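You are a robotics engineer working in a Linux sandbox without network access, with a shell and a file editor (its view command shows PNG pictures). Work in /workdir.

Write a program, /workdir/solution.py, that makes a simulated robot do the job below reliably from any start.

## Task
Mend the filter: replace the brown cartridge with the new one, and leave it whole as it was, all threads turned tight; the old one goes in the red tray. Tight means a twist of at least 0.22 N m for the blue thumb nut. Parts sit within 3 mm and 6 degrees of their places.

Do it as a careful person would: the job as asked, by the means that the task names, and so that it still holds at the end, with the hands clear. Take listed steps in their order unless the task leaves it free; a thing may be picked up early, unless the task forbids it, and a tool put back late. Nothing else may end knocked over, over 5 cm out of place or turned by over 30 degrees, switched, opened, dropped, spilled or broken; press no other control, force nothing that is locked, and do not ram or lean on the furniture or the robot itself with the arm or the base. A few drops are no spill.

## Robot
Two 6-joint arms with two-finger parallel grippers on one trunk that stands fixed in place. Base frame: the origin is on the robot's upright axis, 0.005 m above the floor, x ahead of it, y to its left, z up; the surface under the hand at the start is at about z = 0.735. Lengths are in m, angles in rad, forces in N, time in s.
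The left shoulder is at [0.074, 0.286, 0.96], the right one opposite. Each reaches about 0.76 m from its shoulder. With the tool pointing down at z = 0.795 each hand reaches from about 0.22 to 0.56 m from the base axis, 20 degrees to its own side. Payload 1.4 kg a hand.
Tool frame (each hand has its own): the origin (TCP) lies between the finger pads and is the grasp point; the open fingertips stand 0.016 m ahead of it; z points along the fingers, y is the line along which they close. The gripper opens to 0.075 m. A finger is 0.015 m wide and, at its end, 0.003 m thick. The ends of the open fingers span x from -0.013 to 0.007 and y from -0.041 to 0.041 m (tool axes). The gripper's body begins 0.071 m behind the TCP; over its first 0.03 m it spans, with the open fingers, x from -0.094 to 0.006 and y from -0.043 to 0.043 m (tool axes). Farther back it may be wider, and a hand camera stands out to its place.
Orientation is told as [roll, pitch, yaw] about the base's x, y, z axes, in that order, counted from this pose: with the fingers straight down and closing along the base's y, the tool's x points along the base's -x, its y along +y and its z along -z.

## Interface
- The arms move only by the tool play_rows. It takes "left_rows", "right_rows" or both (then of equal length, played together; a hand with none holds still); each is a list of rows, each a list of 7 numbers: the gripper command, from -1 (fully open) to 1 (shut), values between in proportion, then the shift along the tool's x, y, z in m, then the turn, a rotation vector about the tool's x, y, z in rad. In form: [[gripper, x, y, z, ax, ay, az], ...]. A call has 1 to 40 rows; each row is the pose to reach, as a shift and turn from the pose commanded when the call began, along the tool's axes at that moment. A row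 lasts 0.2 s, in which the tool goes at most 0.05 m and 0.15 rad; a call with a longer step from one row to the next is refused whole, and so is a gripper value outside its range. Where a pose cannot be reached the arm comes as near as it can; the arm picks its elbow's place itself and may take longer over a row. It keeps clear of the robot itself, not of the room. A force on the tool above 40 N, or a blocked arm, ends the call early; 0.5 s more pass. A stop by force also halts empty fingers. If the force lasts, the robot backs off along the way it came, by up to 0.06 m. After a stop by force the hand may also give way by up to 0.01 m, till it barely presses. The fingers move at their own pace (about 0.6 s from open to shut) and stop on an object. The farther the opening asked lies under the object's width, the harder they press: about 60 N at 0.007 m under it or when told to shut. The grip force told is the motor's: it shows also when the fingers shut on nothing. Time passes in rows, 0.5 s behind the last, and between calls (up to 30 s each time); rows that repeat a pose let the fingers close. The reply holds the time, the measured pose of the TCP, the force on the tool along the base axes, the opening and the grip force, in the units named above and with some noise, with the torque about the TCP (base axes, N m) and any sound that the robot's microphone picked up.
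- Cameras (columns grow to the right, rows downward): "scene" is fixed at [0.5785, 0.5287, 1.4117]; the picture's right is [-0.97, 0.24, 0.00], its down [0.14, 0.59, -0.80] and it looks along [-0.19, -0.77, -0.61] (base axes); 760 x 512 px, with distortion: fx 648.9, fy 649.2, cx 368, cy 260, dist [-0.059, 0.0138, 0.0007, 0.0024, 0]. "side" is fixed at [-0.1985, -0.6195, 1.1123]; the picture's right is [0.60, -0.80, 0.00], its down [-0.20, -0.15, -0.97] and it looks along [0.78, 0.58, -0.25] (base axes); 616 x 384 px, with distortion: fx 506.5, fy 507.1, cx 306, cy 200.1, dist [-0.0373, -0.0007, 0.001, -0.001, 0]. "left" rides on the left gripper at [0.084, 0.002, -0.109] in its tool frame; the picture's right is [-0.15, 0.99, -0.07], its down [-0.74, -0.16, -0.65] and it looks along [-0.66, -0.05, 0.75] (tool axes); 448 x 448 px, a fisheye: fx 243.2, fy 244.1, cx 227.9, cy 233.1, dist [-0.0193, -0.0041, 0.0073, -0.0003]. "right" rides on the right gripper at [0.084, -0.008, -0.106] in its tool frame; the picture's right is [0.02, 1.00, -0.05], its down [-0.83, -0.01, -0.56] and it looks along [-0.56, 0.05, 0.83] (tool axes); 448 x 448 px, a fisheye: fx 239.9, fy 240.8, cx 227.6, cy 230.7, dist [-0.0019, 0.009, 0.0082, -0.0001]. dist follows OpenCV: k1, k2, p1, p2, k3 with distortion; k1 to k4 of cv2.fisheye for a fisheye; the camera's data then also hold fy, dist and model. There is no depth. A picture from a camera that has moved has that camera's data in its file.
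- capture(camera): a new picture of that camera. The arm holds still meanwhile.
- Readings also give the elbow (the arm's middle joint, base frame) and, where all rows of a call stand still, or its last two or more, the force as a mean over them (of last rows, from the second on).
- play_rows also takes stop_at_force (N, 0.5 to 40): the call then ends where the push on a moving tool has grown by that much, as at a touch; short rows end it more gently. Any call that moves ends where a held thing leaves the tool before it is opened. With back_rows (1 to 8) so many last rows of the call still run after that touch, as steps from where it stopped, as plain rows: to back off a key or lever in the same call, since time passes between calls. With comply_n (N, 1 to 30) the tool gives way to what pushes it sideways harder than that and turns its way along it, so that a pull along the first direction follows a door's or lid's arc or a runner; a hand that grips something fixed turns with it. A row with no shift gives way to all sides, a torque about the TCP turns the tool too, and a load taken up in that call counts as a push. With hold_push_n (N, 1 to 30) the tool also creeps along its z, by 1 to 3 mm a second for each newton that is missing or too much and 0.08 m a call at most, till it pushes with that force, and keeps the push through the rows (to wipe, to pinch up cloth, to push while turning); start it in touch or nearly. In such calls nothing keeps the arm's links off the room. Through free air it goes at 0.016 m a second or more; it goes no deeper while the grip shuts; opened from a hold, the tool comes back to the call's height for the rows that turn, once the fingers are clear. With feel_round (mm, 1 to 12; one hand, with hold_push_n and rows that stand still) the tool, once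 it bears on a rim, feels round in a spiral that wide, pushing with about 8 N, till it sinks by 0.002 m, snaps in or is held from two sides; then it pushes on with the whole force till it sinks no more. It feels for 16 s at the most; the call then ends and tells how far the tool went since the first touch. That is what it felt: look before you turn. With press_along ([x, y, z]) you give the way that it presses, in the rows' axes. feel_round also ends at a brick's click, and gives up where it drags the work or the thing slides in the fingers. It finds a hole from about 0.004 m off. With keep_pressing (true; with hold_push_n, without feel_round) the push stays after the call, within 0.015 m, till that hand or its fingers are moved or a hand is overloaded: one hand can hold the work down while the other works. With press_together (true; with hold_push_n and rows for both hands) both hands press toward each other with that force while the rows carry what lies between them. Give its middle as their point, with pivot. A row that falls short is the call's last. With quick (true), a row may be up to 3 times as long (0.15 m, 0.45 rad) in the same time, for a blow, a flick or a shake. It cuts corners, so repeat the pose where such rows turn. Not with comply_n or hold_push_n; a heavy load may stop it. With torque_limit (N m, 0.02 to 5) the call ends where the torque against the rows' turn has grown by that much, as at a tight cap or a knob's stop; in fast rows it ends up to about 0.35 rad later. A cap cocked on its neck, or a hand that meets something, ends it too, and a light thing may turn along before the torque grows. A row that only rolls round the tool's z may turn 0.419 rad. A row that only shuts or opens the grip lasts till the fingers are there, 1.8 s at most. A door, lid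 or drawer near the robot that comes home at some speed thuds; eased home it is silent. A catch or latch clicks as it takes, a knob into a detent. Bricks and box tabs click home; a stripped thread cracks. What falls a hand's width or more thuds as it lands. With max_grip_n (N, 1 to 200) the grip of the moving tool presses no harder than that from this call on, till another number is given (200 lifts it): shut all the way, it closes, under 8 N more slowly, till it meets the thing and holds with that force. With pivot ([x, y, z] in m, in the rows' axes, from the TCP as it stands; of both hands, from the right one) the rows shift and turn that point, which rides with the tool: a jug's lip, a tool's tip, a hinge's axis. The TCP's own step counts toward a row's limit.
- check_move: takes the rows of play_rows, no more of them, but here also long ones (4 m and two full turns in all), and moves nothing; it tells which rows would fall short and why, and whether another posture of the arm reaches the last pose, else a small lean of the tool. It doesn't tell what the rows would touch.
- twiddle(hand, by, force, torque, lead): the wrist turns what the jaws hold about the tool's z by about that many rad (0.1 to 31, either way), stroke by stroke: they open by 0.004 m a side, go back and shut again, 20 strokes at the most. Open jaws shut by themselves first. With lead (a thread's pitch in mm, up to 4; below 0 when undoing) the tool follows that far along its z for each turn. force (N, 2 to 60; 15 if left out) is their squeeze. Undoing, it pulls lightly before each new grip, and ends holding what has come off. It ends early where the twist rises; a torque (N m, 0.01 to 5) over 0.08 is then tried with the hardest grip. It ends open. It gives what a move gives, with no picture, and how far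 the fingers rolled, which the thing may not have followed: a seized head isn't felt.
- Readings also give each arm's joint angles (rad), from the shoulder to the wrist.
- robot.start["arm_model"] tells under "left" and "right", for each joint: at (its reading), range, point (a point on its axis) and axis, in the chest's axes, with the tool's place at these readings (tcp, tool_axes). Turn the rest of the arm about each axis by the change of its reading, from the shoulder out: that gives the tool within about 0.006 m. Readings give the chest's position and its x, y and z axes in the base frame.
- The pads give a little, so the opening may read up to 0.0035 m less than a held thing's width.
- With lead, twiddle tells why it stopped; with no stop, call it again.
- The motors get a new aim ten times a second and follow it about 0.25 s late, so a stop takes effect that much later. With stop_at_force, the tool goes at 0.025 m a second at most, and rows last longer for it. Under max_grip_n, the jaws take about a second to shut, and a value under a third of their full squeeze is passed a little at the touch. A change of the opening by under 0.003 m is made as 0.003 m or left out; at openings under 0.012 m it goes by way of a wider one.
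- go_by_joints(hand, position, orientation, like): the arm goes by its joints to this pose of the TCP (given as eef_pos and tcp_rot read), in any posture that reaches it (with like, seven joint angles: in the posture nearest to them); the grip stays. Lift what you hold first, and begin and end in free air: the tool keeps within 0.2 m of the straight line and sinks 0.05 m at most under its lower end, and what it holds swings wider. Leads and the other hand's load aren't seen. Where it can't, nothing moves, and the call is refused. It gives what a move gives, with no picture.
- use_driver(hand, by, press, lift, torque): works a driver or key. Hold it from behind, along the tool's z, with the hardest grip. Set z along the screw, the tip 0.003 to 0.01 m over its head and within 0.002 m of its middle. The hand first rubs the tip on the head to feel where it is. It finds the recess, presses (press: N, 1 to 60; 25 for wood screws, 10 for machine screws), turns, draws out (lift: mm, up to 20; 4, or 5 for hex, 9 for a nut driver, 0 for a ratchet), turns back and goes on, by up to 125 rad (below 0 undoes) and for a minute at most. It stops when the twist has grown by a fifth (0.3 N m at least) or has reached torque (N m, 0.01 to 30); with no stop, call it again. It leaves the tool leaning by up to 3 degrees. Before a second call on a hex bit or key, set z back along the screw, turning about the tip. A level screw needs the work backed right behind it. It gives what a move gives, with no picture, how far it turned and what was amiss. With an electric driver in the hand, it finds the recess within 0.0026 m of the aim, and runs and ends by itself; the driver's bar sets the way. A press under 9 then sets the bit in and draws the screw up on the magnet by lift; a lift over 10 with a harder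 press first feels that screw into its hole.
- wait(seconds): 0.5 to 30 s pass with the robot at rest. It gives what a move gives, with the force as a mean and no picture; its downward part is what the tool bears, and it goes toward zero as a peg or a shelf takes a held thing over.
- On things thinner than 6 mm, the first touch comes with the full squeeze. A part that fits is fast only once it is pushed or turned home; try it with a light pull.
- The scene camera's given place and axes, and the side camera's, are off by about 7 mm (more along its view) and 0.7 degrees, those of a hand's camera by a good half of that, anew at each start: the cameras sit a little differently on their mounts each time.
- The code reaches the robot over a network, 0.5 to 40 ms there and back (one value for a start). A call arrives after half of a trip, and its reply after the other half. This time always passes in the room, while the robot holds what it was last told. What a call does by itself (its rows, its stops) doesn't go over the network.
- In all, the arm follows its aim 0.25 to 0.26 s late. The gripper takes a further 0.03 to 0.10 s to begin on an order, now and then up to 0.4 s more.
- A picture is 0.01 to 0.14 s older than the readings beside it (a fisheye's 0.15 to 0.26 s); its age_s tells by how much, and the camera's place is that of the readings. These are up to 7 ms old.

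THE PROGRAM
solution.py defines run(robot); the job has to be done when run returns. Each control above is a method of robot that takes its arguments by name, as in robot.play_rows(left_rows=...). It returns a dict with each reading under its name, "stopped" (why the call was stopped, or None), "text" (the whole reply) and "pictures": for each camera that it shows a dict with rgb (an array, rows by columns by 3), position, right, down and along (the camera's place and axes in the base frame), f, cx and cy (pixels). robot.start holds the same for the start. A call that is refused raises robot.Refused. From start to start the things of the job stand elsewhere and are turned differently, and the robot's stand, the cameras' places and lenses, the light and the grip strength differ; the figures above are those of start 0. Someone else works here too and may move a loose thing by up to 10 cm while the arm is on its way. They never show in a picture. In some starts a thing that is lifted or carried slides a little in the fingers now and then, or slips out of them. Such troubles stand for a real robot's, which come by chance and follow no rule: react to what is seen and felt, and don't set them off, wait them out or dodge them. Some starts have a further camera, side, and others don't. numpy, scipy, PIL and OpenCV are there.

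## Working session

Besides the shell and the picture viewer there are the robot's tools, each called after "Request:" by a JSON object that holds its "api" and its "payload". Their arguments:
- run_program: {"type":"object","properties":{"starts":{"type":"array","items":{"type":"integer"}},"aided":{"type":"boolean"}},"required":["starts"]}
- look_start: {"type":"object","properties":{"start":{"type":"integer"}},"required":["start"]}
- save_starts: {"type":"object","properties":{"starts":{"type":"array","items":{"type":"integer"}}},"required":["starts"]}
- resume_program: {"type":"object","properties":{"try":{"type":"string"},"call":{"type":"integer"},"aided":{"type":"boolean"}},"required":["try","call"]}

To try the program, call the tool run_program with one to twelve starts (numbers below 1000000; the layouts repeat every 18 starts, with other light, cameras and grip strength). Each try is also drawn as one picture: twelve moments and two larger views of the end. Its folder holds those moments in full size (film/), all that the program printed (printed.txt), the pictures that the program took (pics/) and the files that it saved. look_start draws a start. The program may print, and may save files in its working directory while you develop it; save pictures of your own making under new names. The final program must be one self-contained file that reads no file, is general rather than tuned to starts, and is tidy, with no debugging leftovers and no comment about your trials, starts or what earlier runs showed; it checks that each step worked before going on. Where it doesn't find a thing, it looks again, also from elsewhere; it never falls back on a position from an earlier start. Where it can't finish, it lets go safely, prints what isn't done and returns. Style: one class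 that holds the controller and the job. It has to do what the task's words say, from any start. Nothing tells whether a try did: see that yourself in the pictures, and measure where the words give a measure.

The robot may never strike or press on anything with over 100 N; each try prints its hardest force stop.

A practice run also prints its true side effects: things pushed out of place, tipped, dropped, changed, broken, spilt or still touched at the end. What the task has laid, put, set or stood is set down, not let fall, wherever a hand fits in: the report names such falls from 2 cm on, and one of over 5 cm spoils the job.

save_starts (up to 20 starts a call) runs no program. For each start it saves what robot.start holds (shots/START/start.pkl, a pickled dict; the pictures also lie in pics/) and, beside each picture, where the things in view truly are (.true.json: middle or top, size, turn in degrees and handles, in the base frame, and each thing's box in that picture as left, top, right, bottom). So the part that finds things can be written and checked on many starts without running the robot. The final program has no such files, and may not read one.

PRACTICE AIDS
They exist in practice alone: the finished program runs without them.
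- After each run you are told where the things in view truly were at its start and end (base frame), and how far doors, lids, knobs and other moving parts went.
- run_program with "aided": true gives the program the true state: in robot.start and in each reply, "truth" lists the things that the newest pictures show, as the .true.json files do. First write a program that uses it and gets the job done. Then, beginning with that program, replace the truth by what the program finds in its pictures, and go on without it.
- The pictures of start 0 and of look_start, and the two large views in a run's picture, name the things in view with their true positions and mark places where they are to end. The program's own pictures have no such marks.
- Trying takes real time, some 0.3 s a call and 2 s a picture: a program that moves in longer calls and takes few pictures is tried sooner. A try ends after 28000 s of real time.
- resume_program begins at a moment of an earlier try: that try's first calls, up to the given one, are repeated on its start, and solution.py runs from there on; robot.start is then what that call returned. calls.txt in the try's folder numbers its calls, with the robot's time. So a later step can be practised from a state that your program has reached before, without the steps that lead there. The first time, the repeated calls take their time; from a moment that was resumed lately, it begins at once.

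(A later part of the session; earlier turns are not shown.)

```bash
cd /workdir && ls && wc -l src/* dev/* && cat src/a_core.py
```

```text
dev
pics
runs
shots
solution.py
src
start0
   386 src/a_core.py
   652 src/b_job.py
    12 dev/a1.py
    11 dev/a2.py
    19 dev/a3.py
    74 dev/a4.py
    28 dev/a5.py
    20 dev/a6.py
    21 dev/a7.py
    45 dev/a8.py
    28 dev/a9.py
    54 dev/base.py
     4 dev/build.sh
    10 dev/ed.py
    69 dev/fit.py
    14 dev/kin.py
    15 dev/mont.py
  4337 dev/poses.pkl
    73 dev/tail.py
    25 dev/v2.py
    53 dev/vis.py
     6 dev/x1.py
    17 dev/x2.py
  5973 total
"""Mend the water filter: strip the stack, swap the cartridge, rebuild it and tighten the nut.

Every part is found by fitting its outline to the hand camera's picture. The same fits give the
camera's seat on the gripper and the offsets of the joint readings.
"""
from types import SimpleNamespace

import cv2
import numpy as np
from scipy.spatial.transform import Rotation

UP = np.array([0.0, 0.0, 1.0])

# The arms.
SHOULDER = {"left": np.array([0.06, 0.3, 0.96]), "right": np.array([0.06, -0.3, 0.96])}
SHOULDER_OUT, UPPER_ARM, FOREARM, FOREARM_BEND, WRIST_LINK = 0.02, 0.264, 0.2522, 0.2402, 0.074
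WRIST = np.array([-0.044, 0.0, -0.1663])
JOINT_LOW = np.array([-2.0, -1.2, 0.5, -1.536, -1.5, -2.06])
JOINT_HIGH = np.array([2.0, 2.0, 3.05, 1.536, 1.5, 2.06])
PLAY = np.array([0.003, 0.007, 0.005, 0.003, 0.004, 0.003])
FINGER_EDGE = np.array([[-0.0302, 0.0, -0.0167], [-0.0063, 0.0, 0.0158], [0.0056, 0.0, 0.016],
                        [0.0064, 0.0025, 0.016], [0.0066, 0.0072, -0.0114], [0.0068, 0.0189, -0.04]])

# How each material differs from its surroundings, as weights on the logarithms of R, G and B.
WHITE, BLUE, ORANGE, BROWN, BLACK, CLEAR = range(6)
TINT = np.array([[-0.8, 0.0, 1.1], [-0.6, 0.0, 0.6], [1.1, -0.9, 0.0],
                 [0.3, -1.0, 0.0], [-0.5, -0.2, 0.0], [-1.8, -0.4, 2.2]])

# Upright cone pieces: material, x, y, lower radius, lower z, upper radius, upper z.
BASE = [(WHITE, 0, 0, 0.0651, 0.0, 0.0651, 0.0165), (WHITE, 0, 0, 0.0651, 0.0165, 0.056, 0.026)]
BORE = (BLACK, 0, 0, 0.0093, 0.085, 0.0093, 0.0851)
SHAPES = {
    "old cartridge": [(BROWN, 0, 0, 0.0215, 0.0, 0.0215, 0.084), (BROWN, 0, 0, 0.0215, 0.084, 0.0205, 0.085)],
    "new cartridge": [(WHITE, 0, 0, 0.0215, 0.0, 0.0215, 0.084), (WHITE, 0, 0, 0.0215, 0.084, 0.0205, 0.085), BORE],
    "plate": [(ORANGE, 0, 0, 0.0217, 0.0005, 0.0217, 0.0035), (ORANGE, 0, 0, 0.0108, 0.0035, 0.0108, 0.0155)],
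    "flask": [(CLEAR, 0, 0, 0.0285, 0.0, 0.0285, 0.102), (CLEAR, 0, 0, 0.0285, 0.102, 0.023, 0.108)],
    "washer": [(BLACK, 0, 0, 0.014, 0.0005, 0.014, 0.0095)],
    "nut": [(BLUE, 0, 0, 0.0081, 0.0, 0.0081, 0.0142), (BLUE, 0, 0, 0.0124, 0.0142, 0.0124, 0.0255)]
    + [(BLUE, 0.0121 * np.cos(a), 0.0121 * np.sin(a), 0.0049, 0.0142, 0.0049, 0.0255)
       for a in np.arange(6) * np.pi / 3],
}
SEAT = {"old cartridge": 0.026, "new cartridge": 0.026, "plate": 0.111, "flask": 0.026, "washer": 0.134, "nut": 0.144}
ROD_TOP, FILTER_TOP, THREAD_TOP, PITCH = 0.155, 0.176, 0.150, 0.001
SPOUT = np.array([(0.048, 0.07), (0.048, 0.09), (0.048, 0.11), (0.05, 0.13), (0.057, 0.142), (0.067, 0.149),
                  (0.078, 0.15), (0.089, 0.147), (0.1, 0.14), (0.109, 0.128), (0.114, 0.114), (0.116, 0.102)])

# How each part is held: the point of the tool that meets its axis, how high on it, its width and the squeeze.
CARTRIDGE_GRIP = SimpleNamespace(point=np.array([-0.003, 0.0, 0.005]), height=0.074, width=0.0424, squeeze=25)
GRIPS = {
    "old cartridge": CARTRIDGE_GRIP,
    "new cartridge": CARTRIDGE_GRIP,
    "plate": SimpleNamespace(point=np.array([-0.001, 0.0, 0.011]), height=0.0115, width=0.021, squeeze=30),
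    "flask": SimpleNamespace(point=np.array([-0.003, 0.0, 0.005]), height=0.092, width=0.0567, squeeze=25),
    "washer": SimpleNamespace(point=np.array([-0.001, 0.0, 0.012]), height=0.0065, width=0.027, squeeze=25),
    "nut": SimpleNamespace(point=np.array([-0.002, 0.0, 0.003]), height=0.02, width=0.0297, squeeze=40),
}
OPEN = 0.075
TIGHT, FIRM = 0.22, 0.33

Slipped = InterruptedError


def spin(vector):
    return Rotation.from_rotvec(vector).as_matrix()


def rotvec(matrix):
    return Rotation.from_matrix(matrix).as_rotvec()


def norm(vectors):
    return np.linalg.norm(vectors, axis=-1)


def unit(vectors):
    return vectors / (norm(vectors)[..., None] + 1e-12)


def wrap(angle, period=2 * np.pi):
    return (angle + period / 2) % period - period / 2


def bearing(vector):
    return np.arctan2(vector[1], vector[0])


def heading(angle):
    return np.array([np.cos(angle), np.sin(angle), 0.0])


def attitude(yaw, lean):
    """Tool axes with level jaws, facing along yaw, the fingers leaning that way from straight down."""
    return spin(yaw * UP) @ spin([0.0, np.pi - lean, 0.0])


def joints_for(side, position, axes):
    """Joint angles for a tool pose; the arm is stretched toward one that is too far."""
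    wrist = position + axes @ WRIST - SHOULDER[side]
    swing = bearing(wrist)
    local = spin(-swing * UP) @ axes
    pitch = np.arctan2(local[0, 2], local[2, 2]) % (2 * np.pi)
    out = norm(wrist[:2]) - SHOULDER_OUT - WRIST_LINK * np.sin(pitch)
    rise = wrist[2] - WRIST_LINK * np.cos(pitch)
    span = np.hypot(out, rise)
    elbow = np.arccos(np.clip((span**2 - UPPER_ARM**2 - FOREARM**2) / (2 * UPPER_ARM * FOREARM), -1, 1))
    lift = np.arctan2(out, rise) - np.arctan2(FOREARM * np.sin(elbow), UPPER_ARM + FOREARM * np.cos(elbow))
    return np.array([swing, lift, elbow + FOREARM_BEND, pitch - lift - elbow - FOREARM_BEND,
                     np.arcsin(local[1, 2]), np.arctan2(-local[1, 0], local[1, 1])])


def pose_for(side, angles):
    """Tool position and axes at these joint angles, and the Jacobian (shift over turn)."""
    swing = spin(angles[0] * UP)
    pitch = angles[1:4].sum()
    slopes = np.array([np.pi / 2, angles[1], angles[1] + angles[2] - FOREARM_BEND, pitch, pitch - np.pi / 2])
    ways = np.c_[np.sin(slopes), 0 * slopes, np.cos(slopes)] @ swing.T
    links = ways * np.array([SHOULDER_OUT, UPPER_ARM, FOREARM, WRIST_LINK, 0.0])[:, None]
    hubs = SHOULDER[side] + np.vstack([np.zeros(3), np.cumsum(links, axis=0)])
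    axes = swing @ spin([0.0, pitch, 0.0]) @ spin([-angles[4], 0.0, 0.0]) @ spin(-angles[5] * UP)
    position = hubs[-1] - axes @ WRIST
    pins = np.array([UP, swing[:, 1], swing[:, 1], swing[:, 1], ways[4], -axes[:, 2]])
    return position, axes, np.vstack([np.cross(pins, position - hubs).T, pins.T])


def stack_shape(names):
    """The base with these parts seated on it; the flask is too faint to count."""
    pieces = [np.array(SHAPES[name]) + SEAT[name] * np.array([0, 0, 0, 0, 1, 0, 1]) for name in names if name != "flask"]
    return np.vstack([BASE] + pieces)


def cast(shape, eye, rays):
    """Where along each ray it enters each piece; infinite for a miss."""
    _, x, y, low_r, low_z, top_r, top_z = np.asarray(shape, float).T
    dx, dy, dz = (rays[:, [i]] for i in range(3))
    dz = np.where(abs(dz) < 1e-9, 1e-9, dz)
    near, far = np.sort([(low_z - eye[2]) / dz, (top_z - eye[2]) / dz], axis=0)
    slope = (top_r - low_r) / (top_z - low_z)
    radius, x, y = low_r + slope * (eye[2] - low_z), eye[0] - x, eye[1] - y
    a, b, c = dx**2 + dy**2 - (slope * dz) ** 2, x * dx + y * dy - radius * slope * dz, x**2 + y**2 - radius**2
    root = b * b - a * c
    wall = (-b - np.sqrt(np.maximum(root, 0))) / a
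    through_wall = (root > 0) & (wall >= near) & (wall <= far)
    return np.where((a * near + 2 * b) * near + c <= 0, near, np.where(through_wall, wall, np.inf))


def outline(shape, eye, focal):
    """Points where a material ends as seen from eye, their outward steps of one pixel, and that material."""
    shape = np.asarray(shape, float)
    points, tangents, owners = [], [], []
    for index, (_, x, y, low_r, low_z, top_r, top_z) in enumerate(shape):
        pixel = norm(eye - [x, y, top_z]) / focal
        count = int(np.clip(np.pi * low_r / pixel, 10, 80))
        ring = np.exp(2j * np.pi * np.arange(count) / count)
        for radius, z in ((low_r, low_z), (top_r, top_z)):
            points.append(np.c_[x + radius * ring.real, y + radius * ring.imag, np.full(count, z)])
            tangents.append(np.c_[-ring.imag, ring.real, np.zeros(count)])
        away = eye[:2] - [x, y]
        radius = low_r + (top_r - low_r) / (top_z - low_z) * (eye[2] - low_z)
        half = np.arccos(np.clip(radius / (norm(away) + 1e-9), -1, 1))
        steps = int((top_z - low_z) / pixel / 4)
        for angle in bearing(away) + np.array([half, -half]):
            start, end = [x, y, low_z] + low_r * heading(angle), [x, y, top_z] + top_r * heading(angle)
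            points.append(start + (np.arange(steps)[:, None] + 0.5) / max(steps, 1) * (end - start))
            tangents.append(np.tile(end - start, (steps, 1)))
        owners += [index] * (2 * count + 2 * steps)
    points, owners = np.vstack(points), np.array(owners)
    rays = points - eye
    normals = unit(np.cross(rays, np.vstack(tangents))) * norm(rays)[:, None] / focal
    depth = np.array([cast(shape, eye, rays + side * normals) for side in (0.15, -0.15)])
    own = np.isfinite(depth[:, np.arange(len(points)), owners])
    alike = np.isfinite(depth.min(axis=2)) & (shape[depth.argmin(axis=2), 0] == shape[owners, 0])
    keep = (own[0] != own[1]) & (own == alike).all(axis=0)
    normals[own[0]] *= -1
    return points[keep], normals[keep], shape[owners[keep], 0].astype(int)


def finger_outline(width, eye, focal):
    """The same for the two fingers, in the tool's frame."""
    points, normals = [], []
    for side in (1, -1):
        corners = (FINGER_EDGE + [0, width / 2, 0]) * [1, side, 1]
        for start, end in zip(corners, corners[1:]):
            line = start + np.linspace(0.15, 0.85, 8)[:, None] * (end - start)
            points.append(line)
            normals.append(side * unit(np.cross(end - start, line - eye)) * norm(line - eye)[:, None] / focal)
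    points = np.vstack(points)
    return points, np.vstack(normals), np.full(len(points), BLACK)


def make_view(picture):
    """A hand camera's picture, made ready for measuring."""
    rgb = cv2.GaussianBlur(np.asarray(picture["rgb"], np.float32), (0, 0), 0.6)
    left, _, right = np.linalg.svd(np.array([picture["right"], picture["down"], picture["along"]], float).T)
    clear = cv2.erode((rgb.max(axis=2) > 8).astype(np.float32), np.ones((7, 7)), borderValue=0)
    return SimpleNamespace(
        rgb=rgb, log=np.log(rgb + 12), clear=clear, eye=np.array(picture["position"], float), axes=left @ right,
        focal=np.array([picture["f"], picture.get("fy", picture["f"])]),
        centre=np.array([picture["cx"], picture["cy"]]), bend=np.r_[picture["dist"][3::-1], 1.0])


def project(view, points):
    local = (points - view.eye) @ view.axes
    off_axis = norm(local[..., :2]) + 1e-12
    angle = np.minimum(np.arctan2(off_axis, local[..., 2]), 1.4)
    return local[..., :2] * (angle * np.polyval(view.bend, angle**2) / off_axis)[..., None] * view.focal + view.centre


def sample(image, pixels):
    grid = np.asarray(pixels, np.float32).reshape(len(pixels), -1, 2)
    values = cv2.remap(image, grid, None, cv2.INTER_LINEAR, borderMode=cv2.BORDER_REPLICATE)
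    return values.reshape(pixels.shape[:-1] + image.shape[2:])


def hide_gripper(view, position, axes, width):
    """Marks the pixels that show the gripper as not to be measured."""
    root = np.array([[-0.09, 0, -0.06], [0.005, 0, -0.06], [0.005, 0.028, -0.06]])
    hulls = [(hull + [0, width / 2, 0]) * [1, side, 1] for side in (1, -1)
             for hull in (FINGER_EDGE[:5], np.vstack([FINGER_EDGE[[0, 1, 4, 5]], root]))]
    hulls.append(np.array([(x, y, z) for x in (0.006, -0.094) for y in (-0.06, 0.06) for z in (-0.058, -0.1)]))
    mask = np.zeros(view.clear.shape, np.uint8)
    for hull in hulls:
        cv2.fillConvexPoly(mask, cv2.convexHull(project(view, position + hull @ axes.T).round().astype(np.int32)), 1)
    mask[int(0.82 * len(mask)):] = 1
    view.clear[cv2.dilate(mask, cv2.getStructuringElement(cv2.MORPH_ELLIPSE, (7, 7))) > 0] = 0


def edge_offsets(view, pixels, normals, tints, reach):
    """For each outline point, how far outward the nearest edge of the right colours lies, and its contrast."""
    steps = np.arange(-reach - 1, reach + 1.01, 0.25)
    line = pixels[:, None] + steps[None, :, None] * normals[:, None]
    rgb, steps = sample(view.rgb, line), steps[4:-4]
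    fall = (rgb[:, :-8] - rgb[:, 8:]) / (rgb.mean(axis=1, keepdims=True) + 12)
    response = np.einsum("ijk,ik->ij", fall, tints)
    best = (response * (1 - 0.3 * (steps / max(reach, 4)) ** 2)).argmax(axis=1)
    peak = response[np.arange(len(best)), best]
    weight = np.maximum(response - 0.6 * peak[:, None], 0) * (abs(steps - steps[best, None]) < 1.6) + 1e-9
    inside = (best > 0) & (best < len(steps) - 1)
    return (weight * steps).sum(axis=1) / weight.sum(axis=1), np.where(inside, peak, 0)


def trace(view, shape, position, axes):
    """A shape's outline in a view: points, pixels, outward normals and materials. A number stands for the fingers."""
    draw = finger_outline if np.isscalar(shape) else outline
    points, steps, materials = draw(shape, (view.eye - position) @ axes, view.focal[0])
    points = position + points @ axes.T
    pixels = project(view, points)
    return points, pixels, unit(project(view, points + steps @ axes.T) - pixels), materials


def align(view, shape, position, axes, spread, reaches=(5, 3, 2, 2), usable=None):
    """Refines a pose, whose covariance (shift, turn) is spread, until the outline lies on the picture's edges."""
    prior = np.linalg.inv(spread)
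    fit = SimpleNamespace(position=position, axes=axes, quality=0.0, knowledge=np.zeros((6, 6)))
    for reach in reaches:
        points, pixels, normals, materials = trace(view, shape, fit.position, fit.axes)
        seen = sample(view.clear, pixels) > 0.9
        if usable:
            seen &= usable(points, materials)
        if seen.sum() < 10:
            fit.quality = 0.0
            return fit
        points, pixels, normals, materials = points[seen], pixels[seen], normals[seen], materials[seen]
        offsets, contrast = edge_offsets(view, pixels, normals, TINT[materials], reach)
        slopes = ((project(view, points + 1e-5 * np.eye(3)[:, None]) - pixels) * normals).sum(axis=2).T / 1e-5
        slopes = np.c_[slopes, np.cross(points - fit.position, slopes)]
        pull = prior @ np.r_[position - fit.position, rotvec(axes @ fit.axes.T)]
        step = np.zeros(6)
        for tolerance in (0.6, 0.4, 0.3, 0.25):
            misfit = (offsets - slopes @ step) / (tolerance * reach)
            weighted = slopes * ((np.clip(contrast / 0.12, 0, 1) / (1 + misfit**2) / (0.25 * reach)) ** 2)[:, None]
            fit.knowledge = slopes.T @ weighted
            step = np.linalg.solve(fit.knowledge + prior, weighted.T @ offsets + pull)
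        fit.position, fit.axes = fit.position + step[:3], spin(step[3:]) @ fit.axes
        fit.pixels, fit.materials = pixels, materials
        fit.matched = (abs(offsets - slopes @ step) < 0.9) & (contrast > 0.05)
        fit.quality = fit.matched.mean()
    return fit


def scan(view, shape, middle, axes, radius):
    """The best place for a shape on the level plane within a square round middle, and its score from 0 to 1."""
    points, pixels, normals, materials = trace(view, shape, middle, axes)
    pick = slice(None, None, max(1, len(points) // 90))
    points, pixels, normals, materials = points[pick], pixels[pick], normals[pick], materials[pick]
    step = 1.5 * norm(points - view.eye).mean() / view.focal[0]
    ticks = np.linspace(-radius, radius, 2 * int(radius / step) + 3)
    shifts = np.stack(np.meshgrid(ticks, ticks), axis=-1).reshape(-1, 2)
    slopes = (project(view, points + 1e-4 * np.eye(3)[:2, None]) - pixels) / 1e-4
    moved = (pixels[:, None] + shifts @ slopes.transpose(1, 0, 2)).astype(np.float32)
    normals = 1.7 * normals[:, None].astype(np.float32)
    fall = sample(view.log, moved - normals) - sample(view.log, moved + normals)
    votes = np.clip(np.einsum("ijk,ik->ij", fall, TINT[materials]) / 0.25, -0.5, 1)
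    weights = np.bincount(materials)[materials] ** -0.5
    seen = sample(view.clear, moved) * weights[:, None] / weights.sum()
    scores = (votes * seen).sum(axis=0) / np.maximum(seen.sum(axis=0), 0.7)
    return middle + np.r_[shifts[scores.argmax()], 0], scores.max()


def spread(shift, turn, axes=np.eye(3)):
    """Covariance of a pose from its standard deviations along and about these axes."""
    frame = np.kron(np.eye(2), axes)
    return frame @ np.diag(np.r_[np.ones(3) * shift, np.ones(3) * turn] ** 2) @ frame.T


def search(view, shape, middle, radius, axes=np.eye(3)):
    """Likely places of a shape within radius of middle, the best first, each with its score."""
    count = int(np.ceil(radius / 0.04))
    ticks = (2 * np.arange(count) + 1 - count) * radius / count
    tiles = middle + np.array([(x, y, 0) for x in ticks for y in ticks if np.hypot(x, y) < radius + 0.02])
    tiles = tiles[unit(tiles - view.eye) @ view.axes[:, 2] > 0.5]
    return sorted((scan(view, shape, tile, axes, radius / count) for tile in tiles), key=lambda found: -found[1])


def level_grid(middle, radius, step):
    ticks = np.arange(-radius, radius + step / 2, step)
    return middle + np.stack([*np.meshgrid(ticks, ticks), np.zeros((len(ticks), len(ticks)))], axis=-1)


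def spout_direction(sightings):
    """The direction in which thin streaks follow the spout's curve, from (view, filter fit) pairs."""
    angles = np.radians(np.arange(0, 360, 2))
    knots = np.arange(len(SPOUT))
    out, high = (np.interp(np.arange(0, knots[-1], 0.25), knots, column) for column in SPOUT.T)
    curves = np.array([out[:, None] * heading(angle) + high[:, None] * UP for angle in angles])
    votes, counts = 0.0, 0.5
    for view, fit in sightings:
        pixels = project(view, fit.position + curves @ fit.axes.T)
        across = unit(np.gradient(pixels, axis=1))[..., ::-1] * [1, -1]
        across *= 0.004 * view.focal[0] / norm(fit.position + curves - view.eye)[..., None]
        left, right = (sample(view.log, pixels + 2.5 * side * across) for side in (1, -1))
        inner = np.array([sample(view.log, pixels + side * across) for side in (-0.8, -0.4, 0, 0.4, 0.8)])
        streak = np.minimum(norm(inner - left), norm(inner - right)).mean(axis=0) - 0.5 * norm(left - right)
        seen = sample(view.clear, pixels)
        votes, counts = votes + seen * np.clip(streak, 0, 0.12), counts + seen
    return angles[np.sqrt(votes / counts).sum(axis=1).argmax()]


def bare_table(views, middle):
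    """Points of the table round middle, and how far each lies from anything that is not bare table."""
    grid = level_grid(middle, 0.45, 0.01)
    near = abs(norm(grid - middle) - 0.12) < 0.03
    votes = np.zeros(near.shape)
    for view in views:
        pixels = project(view, grid)
        seen, colour = sample(view.clear, pixels) > 0.9, sample(view.log, pixels)
        if (seen & near).sum() > 30:
            change = colour - np.median(colour[seen & near], axis=0)
            light = change.mean(axis=2)
            alike = (norm(change - light[..., None]) < 0.11 + 0.15 * abs(light)) & (abs(light) < 0.65)
            votes += seen * np.where(alike, 1.0, -0.8)
    return grid, 0.01 * cv2.distanceTransform(np.pad(votes > 0, 1).astype(np.uint8), cv2.DIST_L2, 5)[1:-1, 1:-1]


def red_tray(view, middle, radius):
    """The middle of the red tray's underside, if the view shows most of it within radius of middle."""
    step = 0.004
    grid = level_grid(middle, radius, step)
    pixels = project(view, grid + 0.022 * UP)
    red, green, blue = np.moveaxis(sample(view.log, pixels), -1, 0)
    mask = (sample(view.clear, pixels) > 0.9) & (red - green > 0.55) & (green - blue < 0.36 * (red - green))
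    mask = cv2.morphologyEx(mask.astype(np.uint8), cv2.MORPH_OPEN, np.ones((3, 3)))
    joined = cv2.morphologyEx(mask, cv2.MORPH_CLOSE, np.ones((9, 9)))
    for patch in sorted(cv2.findContours(joined, cv2.RETR_EXTERNAL, cv2.CHAIN_APPROX_SIMPLE)[0], key=cv2.contourArea)[::-1]:
        centre, sides, _ = cv2.minAreaRect(patch)
        if min(sides) * step > 0.1 and max(sides) * step < 0.2 and cv2.contourArea(patch) > 0.4 * np.prod(sides):
            return grid[0, 0] + step * np.r_[centre, 0]
    return None


def gripper_points(width):
    """Points on the outside of the gripper and its camera, in the tool's frame."""
    z = np.linspace(-0.06, 0.016, 14)
    front = np.interp(z, [-0.06, -0.035, -0.017, 0.016], [-0.088, -0.048, -0.03, -0.006])
    thick = np.interp(z, [-0.06, -0.011, 0.016], [0.026, 0.007, 0.003])
    fingers = [np.c_[0.007 + share * (front - 0.007), side * (width / 2 + layer * thick), z]
               for share in np.linspace(0, 1, 7) for layer in (0, 1) for side in (1, -1)]
    body = [(x, y, -0.07) for x in np.linspace(-0.094, 0.006, 9) for y in np.linspace(-0.05, 0.05, 9)]
    wrist = [WRIST * [1, 1, 0] + 0.05 * heading(angle) - depth * UP for angle in range(6) for depth in (0.11, 0.15, 0.19)]
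    camera = [(x, y, -0.095) for x in np.linspace(0.02, 0.11, 7) for y in (-0.02, 0.0, 0.02)]
    return np.vstack(fingers + [body, wrist, camera])


def clearance(points, posts):
    """The least gap between these points and upright posts (x, y, radius, top)."""
    sideways = norm(points[:, None, :2] - posts[:, :2]) - posts[:, 2]
    return np.maximum(sideways, points[:, [2]] - posts[:, 3]).min()
```

```bash
cd /workdir && cat src/b_job.py | head -520
```

```text
class FilterJob:
    """Controller and job. Poses are those of the working arm, with its joint offsets put right."""

    def __init__(self, robot):
        self.robot = robot
        self.arms = {side: SimpleNamespace(side=side, bias=np.zeros(6), slack=np.zeros(6), jaws=-1.0,
                                           camera=None, camera_quality=0.0) for side in SHOULDER}
        self.arm = self.arms["left"]
        self.stack = ["old cartridge", "plate", "flask", "washer", "nut"]
        self.places = {}
        self.held = None
        self.spout = 0.0
        self.table = None
        self.read(robot.start)

    # Moving

    def read(self, reply):
        for side, arm in self.arms.items():
            axes = Rotation.from_euler("xyz", reply[side + "_tcp_rot"]).as_matrix() @ attitude(0, 0)
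            arm.angles = joints_for(side, np.array(reply[side + "_eef_pos"]), axes)
            arm.position, arm.axes, _ = pose_for(side, arm.angles + arm.bias)
            arm.width = reply[side + "_gripper_width"]
            arm.twist = reply[side + "_moment"][2]

    def play(self, poses, touching=False, **options):
        """Plays one row per pose (None holds still) and tells whether the call was stopped.

        Each joint is led by its friction's play. What then remains of the miss is taken as sag and
        made up for in the next move, unless the hand is touching something.
        """
        arm = self.arm
        angles, lead, aim = arm.angles, np.clip(arm.slack, -PLAY, PLAY), arm.angles + arm.slack
        origin, frame, _ = pose_for(arm.side, aim)
        rows = []
        for pose in poses:
            if pose is not None:
                goal = joints_for(arm.side, *pose) - arm.bias
                angles, lead = goal, np.clip(lead + 3 * (goal - angles), -PLAY, PLAY)
                aim = angles + lead
            position, axes, _ = pose_for(arm.side, aim)
            rows.append(np.r_[arm.jaws, (position - origin) @ frame, rotvec(frame.T @ axes)].tolist())
        reply = self.robot.play_rows(**{arm.side + "_rows": rows}, **options)
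        self.read(reply)
        arm.slack = np.zeros(6) if reply["stopped"] else aim - arm.angles
        if not touching:
            arm.slack = np.clip(arm.slack, -PLAY, PLAY)
        if self.held and arm.width < 0.4 * self.held.width:
            raise Slipped
        return bool(reply["stopped"])

    def margin(self, position, axes):
        """How far the joints stay from their limits in this pose."""
        angles = joints_for(self.arm.side, position, axes) - np.outer([0, 1], self.arm.bias)
        return min((angles - JOINT_LOW).min(), (JOINT_HIGH - angles).min())

    def within_reach(self, position, axes):
        """These axes, leaned away from the shoulder as far as the position needs."""
        hinge = np.cross(heading(self.facing(position)), UP)
        choices = [spin(lean * hinge) @ axes for lean in np.arange(0, 0.9, 0.02)]
        return next((choice for choice in choices if self.margin(position, choice) > 0.04), axes)

    def facing(self, position):
        return bearing(position - SHOULDER[self.arm.side])

    def move(self, position, axes=None, pace=0.035, leaning=False, touching=False):
        """Goes straight to a pose; leaning lets the tool tilt where the way is out of reach."""
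        arm = self.arm
        start, frame = arm.position, arm.axes
        axes = frame if axes is None else axes
        swing = np.diff([wrap(bearing(tool[:, 1]) - np.pi / 2 - self.facing(at)) + self.facing(at)
                         for at, tool in ((start, frame), (position, axes))])[0]
        rest = rotvec(spin(-swing * UP) @ axes @ frame.T)
        shares = np.linspace(0, 1, 2 + int(max(norm(position - start) / 0.04, abs(swing) / 0.3)))[1:]
        poses = [(start, frame)]
        for share in shares:
            at, tool = start + share * (position - start), spin(share * swing * UP) @ spin(share * rest) @ frame
            before, turned = poses[-1]
            turn = rotvec((self.within_reach(at, tool) if leaning else tool) @ turned.T)
            count = int(max(norm(at - before) / pace, norm(turn) / 0.11)) + 1
            parts = np.r_[1:count, count - np.array([0.5, 0.15, 0.0] if share == 1 else [0.0])] / count
            poses += [(before + part * (at - before), spin(part * turn) @ turned) for part in parts]
        for first in range(1, len(poses), 39):
            if self.play(poses[first:first + 39] + [None], touching):
                raise RuntimeError("the arm met something on its way")

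    def travel(self, position, axes):
        """Goes to a pose over the top of everything on the table."""
        hang = GRIPS[self.held.name].height + 0.015 if self.held else 0.02
        level = self.places["filter"][2] + FILTER_TOP + hang + 0.015
        here = self.arm.position
        if here[2] < level - 0.01:
            self.move(np.r_[here[:2], level], leaning=True)
        self.move(np.r_[position[:2], max(level, position[2])], axes, pace=0.041, leaning=True)
        if position[2] < level:
            self.move(position, axes, leaning=True)

    def set_jaws(self, width, squeeze=40):
        self.arm.jaws = float(np.clip(1 - 2 * width / OPEN, -1, 1))
        self.play([None] * 2, touching=True, max_grip_n=squeeze)

    def settle(self, goal, tolerance, tries=4):
        """Moves to the pose that goal measures, until a new measurement agrees."""
        for _ in range(tries):
            position, axes = goal()
            miss = (position - self.arm.position) * [1, 1, 0.7]
            if norm(miss) < tolerance and norm(rotvec(axes @ self.arm.axes.T)) < 0.015 + 6 * tolerance:
                break
            self.move(position, axes, pace=0.015)
        return position, axes

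    def lower(self, position, axes, depth):
        """Sinks from a pose in small steps, by depth at most; tells whether something came to bear the hand."""
        give = 0.012 * norm((position - SHOULDER[self.arm.side])[:2])
        for sunk in np.arange(0.003, depth + give + 0.004, 0.003):
            before = self.arm.position[2]
            self.play([(position - sunk * UP, axes)], touching=True)
            if self.arm.position[2] - position[2] + sunk > give and before - self.arm.position[2] < 0.0013:
                return True
        return False

    def stand_by(self):
        """Takes the hand up and out to its own side."""
        arm = self.arm
        outward = 0.9 * np.sign(SHOULDER[arm.side][1])
        self.move(np.r_[arm.position[:2], max(arm.position[2], 1.0)], leaning=True)
        self.move(SHOULDER[arm.side] + 0.3 * heading(outward) + 0.07 * UP, attitude(outward, 0.3), 0.041, leaning=True)

    # Seeing

    def look(self):
        """A picture from the working hand. With open jaws it also tells how the camera sits on the gripper."""
        arm = self.arm
        view = make_view(self.robot.capture(camera=arm.side)["pictures"][arm.side])
        if arm.camera_quality < 0.96 and arm.width > 0.07:
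            position, axes, _ = pose_for(arm.side, arm.angles)
            fit = align(view, arm.width, position, axes, spread(0.005, 0.004), (14, 10, 6, 4, 2, 2))
            if fit.quality >= arm.camera_quality:
                arm.camera, arm.camera_quality = ((view.eye - fit.position) @ fit.axes, fit.axes.T @ view.axes), fit.quality
        view.eye, view.axes = arm.position + arm.axes @ arm.camera[0], arm.axes @ arm.camera[1]
        hide_gripper(view, arm.position, arm.axes, arm.width)
        return view

    def look_from(self, target, height, yaw=0.0, lean=0.3):
        """A picture of target from a pose this high above it, with it clear of the fingers."""
        yaw += self.facing(target)
        position = target + height * UP - height * np.tan(lean + 0.1) * heading(yaw)
        way = (position - SHOULDER[self.arm.side]) * [1, 1, 0]
        self.travel(position + unit(way) * (np.clip(norm(way), 0.27, 0.55) - norm(way)), attitude(yaw, lean))
        return self.look()

    def shape_of(self, name):
        return stack_shape(self.stack) if name == "filter" else SHAPES[name]

    def fit_upright(self, view, name, position, doubt, reaches=(5, 3, 2, 2)):
        """Fits the filter or a part that stands near position."""
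        def usable(points, materials):
            return (materials == WHITE) | ((points[:, 2] > position[2] + 0.045) & (materials != BLUE))

        fits = [align(view, self.shape_of(name), position, spin(turn * UP), doubt, reaches, usable if name == "filter" else None)
                for turn in (np.radians([0, 15, 30, 45]) if name == "nut" else [0])]
        return max(fits, key=lambda fit: fit.quality)

    def spot(self, view, name, middle, radius, tilt=0.007):
        """The fit of something that stands on the table within radius of middle, or None."""
        doubt = spread([0.01, 0.01, 0.003 + tilt / 4], [tilt, tilt, 0.3 if name == "nut" else 0.001])
        for position, score in search(view, self.shape_of(name), middle, radius)[:3]:
            fit = self.fit_upright(view, name, position, doubt, (8, 5, 3, 2, 2) if name == "filter" else (4, 3, 2, 2))
            fit.score = score
            if score > 0.25 and fit.quality > (0.5 if name in ("flask", "filter") else 0.7):
                return fit
        return None

    def locate(self, name, view=None):
        """Where the filter or a part on the table stands now; if it has gone, it is sought from above."""
        view, known = view or self.look(), self.places[name]
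        fit = self.spot(view, name, known, 0.02) or self.spot(view, name, known, 0.13)
        for yaw in (0.0, 0.6, -0.6):
            fit = fit or self.spot(self.look_from(known, 0.3, yaw), name, known, 0.16)
        if fit is None:
            raise RuntimeError(f"the {name} is not to be seen")
        self.places[name] = fit.position
        return fit

    def sight(self, name):
        """The pose of a part that is on the filter or on the table."""
        if name not in self.stack:
            return self.locate(name)
        view = self.look()
        base = self.locate("filter", view)
        seat = SimpleNamespace(position=base.position + SEAT[name] * base.axes[:, 2], axes=base.axes, rise=0.0)
        if name == "flask":
            return seat
        doubt = spread([0.0006, 0.0006, 0.004], [0.007, 0.007, 0.3 if name == "nut" else 0.001])
        fit = self.fit_upright(view, name, seat.position + (name == "nut") * 0.003 * UP, doubt)
        fit.rise = (fit.position - seat.position)[2]
        return fit if fit.quality > 0.5 or name == "nut" else seat

    def watch(self, view):
        """Measures how the held part lies in the fingers now."""
        arm, held = self.arm, self.held
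        position, axes = arm.position + arm.axes @ held.position, arm.axes @ held.axes
        doubt = spread([0.0004, 0.001, 0.003], [0.015, 0.005, 0.03], spin(bearing(arm.axes[:, 1]) * UP))
        fits = [align(view, SHAPES[held.name], position - slide * UP, axes, doubt, (4, 3, 2, 2)) for slide in (0, 0.004, 0.008)]
        fit = max(fits, key=lambda found: found.quality + 0.1 * (found is fits[0]))
        if fit.quality > 0.5:
            held.position, held.axes = (fit.position - arm.position) @ arm.axes, arm.axes.T @ fit.axes

    def calibrate(self, name):
        """Learns the offsets of the joint readings from several views of one upright thing."""
        arm = self.arm
        doubt = np.diag(np.repeat([0.015, 0.06, 0.1], 3) ** 2)
        tilt, sightings = 0.07, []
        for height, yaw, lean in ((0.3, 0, 0.3), (0.26, 0.8, 0.35), (0.24, 0.5, 0.05), (0.24, -0.5, 0.05),
                                  (0.26, -0.8, 0.35), (0.24, 0, 0.5)):
            view = self.look_from(self.places[name], height, yaw, lean)
            fit = self.spot(view, name, self.places[name], 0.13, tilt)
            if fit is None:
                continue
            miss = np.r_[self.places[name] - fit.position, np.cross(fit.axes[:, 2], UP)[:2]]
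            if norm(miss[:2]) > 0.02:
                doubt[6:8, 6:8] += 0.01 * np.eye(2)
            shift, turn = np.split(pose_for(arm.side, arm.angles + arm.bias)[2], 2)
            slopes = np.block([[shift + np.cross(turn.T, fit.position - arm.position).T, -np.eye(3)], [turn[:2], np.zeros((2, 3))]])
            noise = 2 * np.linalg.inv(fit.knowledge + 100 * np.eye(6)) + spread(0.0015, 0.004)
            gain = doubt @ slopes.T @ np.linalg.inv(slopes @ doubt @ slopes.T + noise[:5, :5])
            doubt = doubt - gain @ slopes @ doubt
            arm.bias, self.places[name] = arm.bias + gain[:6] @ miss, self.places[name] + gain[6:] @ miss
            arm.position, arm.axes, _ = pose_for(arm.side, arm.angles + arm.bias)
            sightings.append((view, fit))
        if len(sightings) < 3:
            raise RuntimeError(f"the {name} is not to be seen clearly")
        arm.camera_quality = 1.0
        return sightings

    def find_filter(self):
        """Looks over the table with both hands, and sets the nearer arm to work."""
        found = []
        for yaw in (0.0, -0.6, 0.6):
            for self.arm in self.arms.values():
                shoulder = SHOULDER[self.arm.side]
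                self.move(shoulder + [0.29, -0.1 * shoulder[1], 0.09], attitude(yaw * np.sign(shoulder[1]), 0.35), leaning=True)
                found.append(self.spot(self.look(), "filter", shoulder + [0.4, 0.0, -0.225], 0.45, 0.07))
            found = [fit for fit in found if fit and fit.quality > 0.65]
            if found:
                break
        else:
            raise RuntimeError("the filter is not to be seen")
        self.places["filter"] = max(found, key=lambda fit: fit.matched.sum()).position
        near, self.arm = sorted(self.arms.values(), key=lambda arm: norm(self.places["filter"] - SHOULDER[arm.side]))
        self.stand_by()
        self.arm = near

    def survey(self):
        """Finds the filter, its spout, the new cartridge, the tray and the bare table between them."""
        self.find_filter()
        sightings = self.calibrate("filter")
        self.spout = spout_direction(sightings)
        middle, shoulder = self.places["filter"], SHOULDER[self.arm.side]
        views, cartridges, trays = [view for view, _ in sightings[2:]], [], []
        for index, (swing, out) in enumerate(((0.6, 0.33), (0, 0.33), (-0.6, 0.33), (-0.4, 0.48), (0.4, 0.48), (1.0, 0.36), (-1.0, 0.36))):
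            yaw = self.facing(middle) + swing
            self.travel(np.r_[shoulder[:2], middle[2] + 0.3] + out * heading(yaw), attitude(yaw, 0.45))
            views.append(self.look())
            cartridge, tray = self.spot(views[-1], "new cartridge", middle, 0.45), red_tray(views[-1], middle, 0.8)
            if cartridge and cartridge.score > 0.55 and norm(cartridge.position - middle) > 0.07:
                cartridges.append(cartridge)
            if tray is not None:
                trays.append((norm(tray - views[-1].eye), tray))
            agreed = [one for one in cartridges if sum(norm(one.position - other.position) < 0.02 for other in cartridges) > 1]
            if index >= 2 and agreed and trays:
                break
        if not cartridges or not trays:
            raise RuntimeError("the red tray is not to be seen" if cartridges else "the new cartridge is not to be seen")
        self.places["new cartridge"] = max(agreed or cartridges, key=lambda fit: fit.score).position
        self.places["tray"] = min(trays, key=lambda seen: seen[0])[1]
        self.table = bare_table(views, middle)

    # Planning

    def posts(self, without):
        """Everything on the table but this part, as upright posts."""
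        base = self.places["filter"]
        posts = [(*base[:2], 0.066, base[2] + 0.03)]
        posts += [(*(base + out * heading(self.spout))[:2], 0.005, base[2] + high + 0.005) for out, high in SPOUT[3:]]
        if without not in self.stack:
            posts.append((*base[:2], 0.03, base[2] + FILTER_TOP))
        for name, place in self.places.items():
            if name == "tray" and without != "old cartridge":
                posts.append((*place[:2], 0.1, place[2] + 0.03))
            elif name in SHAPES and name != without:
                posts.append((*place[:2], max(0.022, GRIPS[name].width / 2), place[2] + SHAPES[name][-1][6]))
        return np.array(posts)

    def grip_pose(self, name, foot, yaw, lean):
        axes = attitude(yaw, lean)
        return foot + GRIPS[name].height * UP - axes @ GRIPS[name].point, axes

    def best_yaw(self, name, foot, lean, yaws=None):
        """The cost and the yaw of the best way to hold a part whose foot is here."""
        base = self.places["filter"]
        on_rod = norm((foot - base)[:2]) < 0.02
        posts = self.posts(name)
        posts = posts[norm(posts[:, :2] - foot[:2]) > 0.02]
        rise = base[2] + ROD_TOP + 0.015 - foot[2] if on_rod else 0.03
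        points = gripper_points(min(OPEN, GRIPS[name].width + 0.018))
        ahead, choices = self.facing(foot), []
        for yaw in ahead + (np.radians(np.arange(-100, 101, 10)) if yaws is None else wrap(yaws - ahead)):
            position, axes = self.grip_pose(name, foot, yaw, lean)
            margin = min(self.margin(position + lift * UP, axes) for lift in (0, rise))
            hand = position + points @ axes.T
            gap = min(clearance(hand, posts), hand[:, 0].min() - 0.165)
            cost = 0.25 * abs(yaw - ahead) + 5 * max(0.15 - margin, 0) + 60 * max(0.04 - margin, 0)
            choices.append((cost + 60 * max((0.012 if on_rod else 0.025) - gap, 0) + 600 * max(0.005 - gap, 0), yaw))
        return min(choices)

    def best_grip(self, name, foot, goal=None, yaws=None):
        """Cost, yaw and lean for taking a part at foot, so that it can also be stood at goal."""
        choices = []
        for lean in np.radians(np.arange(-15, 56 if GRIPS[name].height > 0.05 else 36, 5)):
            cost, yaw = self.best_yaw(name, foot, lean, yaws)
            if goal is not None:
                cost += self.best_yaw(name, goal, lean)[0]
            choices.append((cost + abs(lean - 0.12), yaw, lean))
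        return min(choices)

    def free_spot(self, name, lean, wish):
        """A place on bare table, near wish, where the hand has room to stand this part."""
        grid, room = (array.reshape(-1, *array.shape[2:]) for array in self.table)
        out = norm((grid - SHOULDER[self.arm.side])[:, :2])
        cost = norm(grid - wish) + 1.5 * np.maximum(abs(out - 0.39) - 0.04, 0) + 6 * np.maximum(0.075 - room, 0)
        for other, place in self.places.items():
            apart = {"filter": 0.15, "tray": 0.15}.get(other, 0.14 if name == "flask" and "cartridge" in other else 0.08)
            cost += 20 * np.maximum(apart - norm((grid - place)[:, :2]), 0)
        cost[room < 0.04] = np.inf
        choices = []
        while np.isfinite(cost.min()) and len(choices) < 30:
            spot = grid[cost.argmin()]
            choices.append((cost.min() + 0.3 * self.best_yaw(name, spot, lean)[0], spot))
            cost[norm(grid - spot) < 0.035] = np.inf
        if not choices:
            raise RuntimeError(f"there is no room on the table for the {name}")
        return min(choices, key=lambda choice: choice[0])[1]

    # Handling

    def held_lean(self):
        """The lean of the tool at which the held part is upright."""
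        return np.arctan2(-self.held.axes[0, 2], -self.held.axes[2, 2])

    def held_foot(self):
        return self.arm.position + self.arm.axes @ self.held.position

    def carry_pose(self, foot, yaw):
        axes = attitude(yaw, self.held_lean())
        return foot - axes @ self.held.position, axes

    def close_on(self, name, yaw, lean, heights):
        """Comes down over a part by sight, through these heights, and grips it. Tells whether it is held."""
        arm, grip = self.arm, GRIPS[name]
        part = None

        def goal():
            nonlocal part
            part = self.sight(name)
            turn = wrap(bearing(part.axes[:, 0]) - yaw, np.pi / 3) if name == "nut" else 0.0
            position, axes = self.grip_pose(name, part.position + height * UP, yaw + turn, lean)
            if norm((position - arm.position)[:2]) > 0.012 + height / 2:
                raise LookupError
            return position, axes

        try:
            for height in heights:
                self.settle(goal, 0.0012 + height / 8, tries=1 if height else 4)
        except LookupError:
            return False
        self.set_jaws(0.0, grip.squeeze)
        if abs(arm.width - grip.width) > 0.004:
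            self.play([None] * 4, touching=True)
        if abs(arm.width - grip.width) > 0.004:
            self.set_jaws(grip.width + 0.018)
            return False
        self.held = SimpleNamespace(name=name, width=arm.width, axes=arm.axes.T @ part.axes,
                                    position=(part.position - arm.position) @ arm.axes * [1, 0, 1])
        return True

    def let_go(self):
        name, self.held = self.held.name, None
        self.play([(self.arm.position, self.arm.axes)], touching=True)
        self.set_jaws(GRIPS[name].width + 0.018)

    def take(self, name, goal=None):
        """Takes a part off the rod or off the table, in a grip that suits its goal."""
        arm = self.arm
        if name == "nut" and name in self.stack:
            self.unscrew()
        for _ in range(4):
            if self.held:
                break
            foot = self.places["filter"] + SEAT[name] * UP if name in self.stack else self.places[name]
            _, yaw, lean = self.best_grip(name, foot, goal)
            arm.jaws = max(-1.0, 1 - 2 * (GRIPS[name].width + 0.018) / OPEN)
            clear = max(0.045, self.places["filter"][2] + ROD_TOP + 0.025 - foot[2] - GRIPS[name].height) if name in self.stack else 0.045
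            self.travel(*self.grip_pose(name, foot + clear * UP, yaw, lean))
            self.close_on(name, yaw, lean, (0.022, 0.008, 0.0))
        if not self.held:
            raise RuntimeError(f"the {name} could not be gripped")
        rise = 0.025
        if name in self.stack:
            rise = self.places["filter"][2] + ROD_TOP + 0.012 - self.held_foot()[2]
            self.stack.remove(name)
        self.places.pop(name, None)
        self.move(arm.position + rise * UP, pace=0.008, touching=True)
        self.watch(self.look())

    def stand(self, foot):
        """Stands the held part here, by touch, and lifts the hand off it."""
        name = self.held.name
        yaw = self.best_yaw(name, foot, self.held_lean())[1]
        if norm((self.held_foot() - foot)[:2]) > 0.03:
            self.travel(*self.carry_pose(foot + 0.04 * UP, yaw))
        self.watch(self.look())
        pose = self.carry_pose(foot + 0.008 * UP, yaw)
        self.move(*pose, pace=0.012)
        if not self.lower(*pose, 0.025):
            raise RuntimeError(f"nothing bears the {name} where it was to stand")
        self.places[name] = self.held_foot()
        self.let_go()
        self.move(self.arm.position + 0.04 * UP, pace=0.015, leaning=True)

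    def park(self):
        name = self.held.name
        self.stand(self.free_spot(name, self.held_lean(), self.places["filter"]))
        self.locate(name)

    def over_rod(self, height, yaw, nudge=(0.0, 0.0)):
        """The pose that holds the part's foot this high on the rod's axis, from a new picture."""
        view = self.look()
        self.watch(view)
        if self.held.name != "flask":
            _, pixels, _, _ = trace(view, SHAPES[self.held.name], self.held_foot(), self.arm.axes @ self.held.axes)
            hull = cv2.convexHull(pixels.round().astype(np.int32))
            cv2.fillConvexPoly(view.clear, hull, 0)
            cv2.polylines(view.clear, [hull], True, 0, 5)
        base = self.locate("filter", view)
        return self.carry_pose(base.position + height * base.axes[:, 2] + spin(yaw * UP) @ [*nudge, 0.0], yaw)

    def thread_on(self, yaw, seat):
        """Slides the held part down the rod to this height, starting anew a little aside wherever it catches."""
        name = self.held.name
        self.travel(*self.carry_pose(self.places["filter"] + (ROD_TOP + 0.025) * UP, yaw))
        self.settle(lambda: self.over_rod(ROD_TOP + 0.014, yaw), 0.003)
        catch = {"flask": 0.051, "new cartridge": 0.04}.get(name, ROD_TOP)
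        for height in (0.125, 0.075):
            if height > catch:
                self.settle(lambda: self.over_rod(height, yaw), 0.003, tries=1)
        for nudge in 0.002 * np.array([(0, 0), (0, 0), (1, 0), (-1, 0), (0, 1), (0, -1), (2, 0), (-2, 0), (1, 1), (-1, -1), (1, -1), (-1, 1)]):
            pose = self.settle(lambda: self.over_rod(catch + 0.005, yaw, nudge), 0.001)
            self.lower(*pose, catch + 0.008 - seat)
            self.over_rod(seat, yaw)
            catch = (self.held_foot() - self.places["filter"])[2]
            if catch < seat + 0.0025:
                return
        raise RuntimeError(f"the {name} does not go down the rod")

    def mount(self):
        """Puts the held part in its place on the filter."""
        name = self.held.name
        if name == "nut":
            self.screw_on()
        else:
            self.thread_on(self.best_yaw(name, self.places["filter"] + SEAT[name] * UP, self.held_lean())[1], SEAT[name])
            self.let_go()
            self.stack.append(name)
        self.move(np.r_[self.arm.position[:2], self.places["filter"][2] + FILTER_TOP + 0.025], pace=0.015, leaning=True)
        if self.sight(name).rise > 0.003:
            raise RuntimeError(f"the {name} does not sit down in its place")

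    def find_tray(self):
        for yaw in (None, 0.0, 0.6, -0.6):
            view = self.look() if yaw is None else self.look_from(self.places["tray"], 0.3, yaw, 0.45)
            tray = red_tray(view, self.places["tray"], 0.24)
            if tray is not None:
                self.places["tray"] = tray
                return tray
        raise RuntimeError("the red tray is not to be seen")

    def discard(self):
        """Stands the held cartridge in the tray, or where the other arm can take it if the tray is too far."""
        name = self.held.name
        for _ in range(4):
            tray = self.places["tray"]
            cost, yaw = self.best_yaw(name, tray, self.held_lean())
            if cost > 1.5:
                self.stand(self.free_spot(name, self.held_lean(), np.array([0.36, 0.0, tray[2]])))
                return
            self.travel(*self.carry_pose(tray + 0.13 * UP, yaw))
            if norm(self.find_tray() - tray) < 0.025:
                self.move(*self.carry_pose(self.places["tray"] + 0.045 * UP, yaw), leaning=True)
                self.stand(self.places["tray"] + 0.006 * UP)
                return
        raise RuntimeError("the red tray does not stay in one place")

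    # The nut

    def stroke_range(self):
        """The lean and the lowest and highest yaw at which the hand can turn the nut."""
        foot = self.places["filter"] + (THREAD_TOP + 0.015) * UP
        ahead, choices = self.facing(foot), []
        for lean in np.radians(np.arange(0, 36, 5)):
            yaws = ahead + np.radians(np.arange(-105, 106, 5))
            good = np.array([self.margin(*self.grip_pose("nut", foot, yaw, lean)) > 0.06 for yaw in yaws])
            for run_of_yaws in np.split(yaws, np.flatnonzero(~good)):
                run_of_yaws = run_of_yaws[np.isin(run_of_yaws, yaws[good])]
                if len(run_of_yaws) > 12:
                    choices.append((min(np.ptp(run_of_yaws), 3.3) - 3 * lean, lean, run_of_yaws[0], run_of_yaws[-1]))
        if not choices:
            raise RuntimeError("the nut is out of reach")
```

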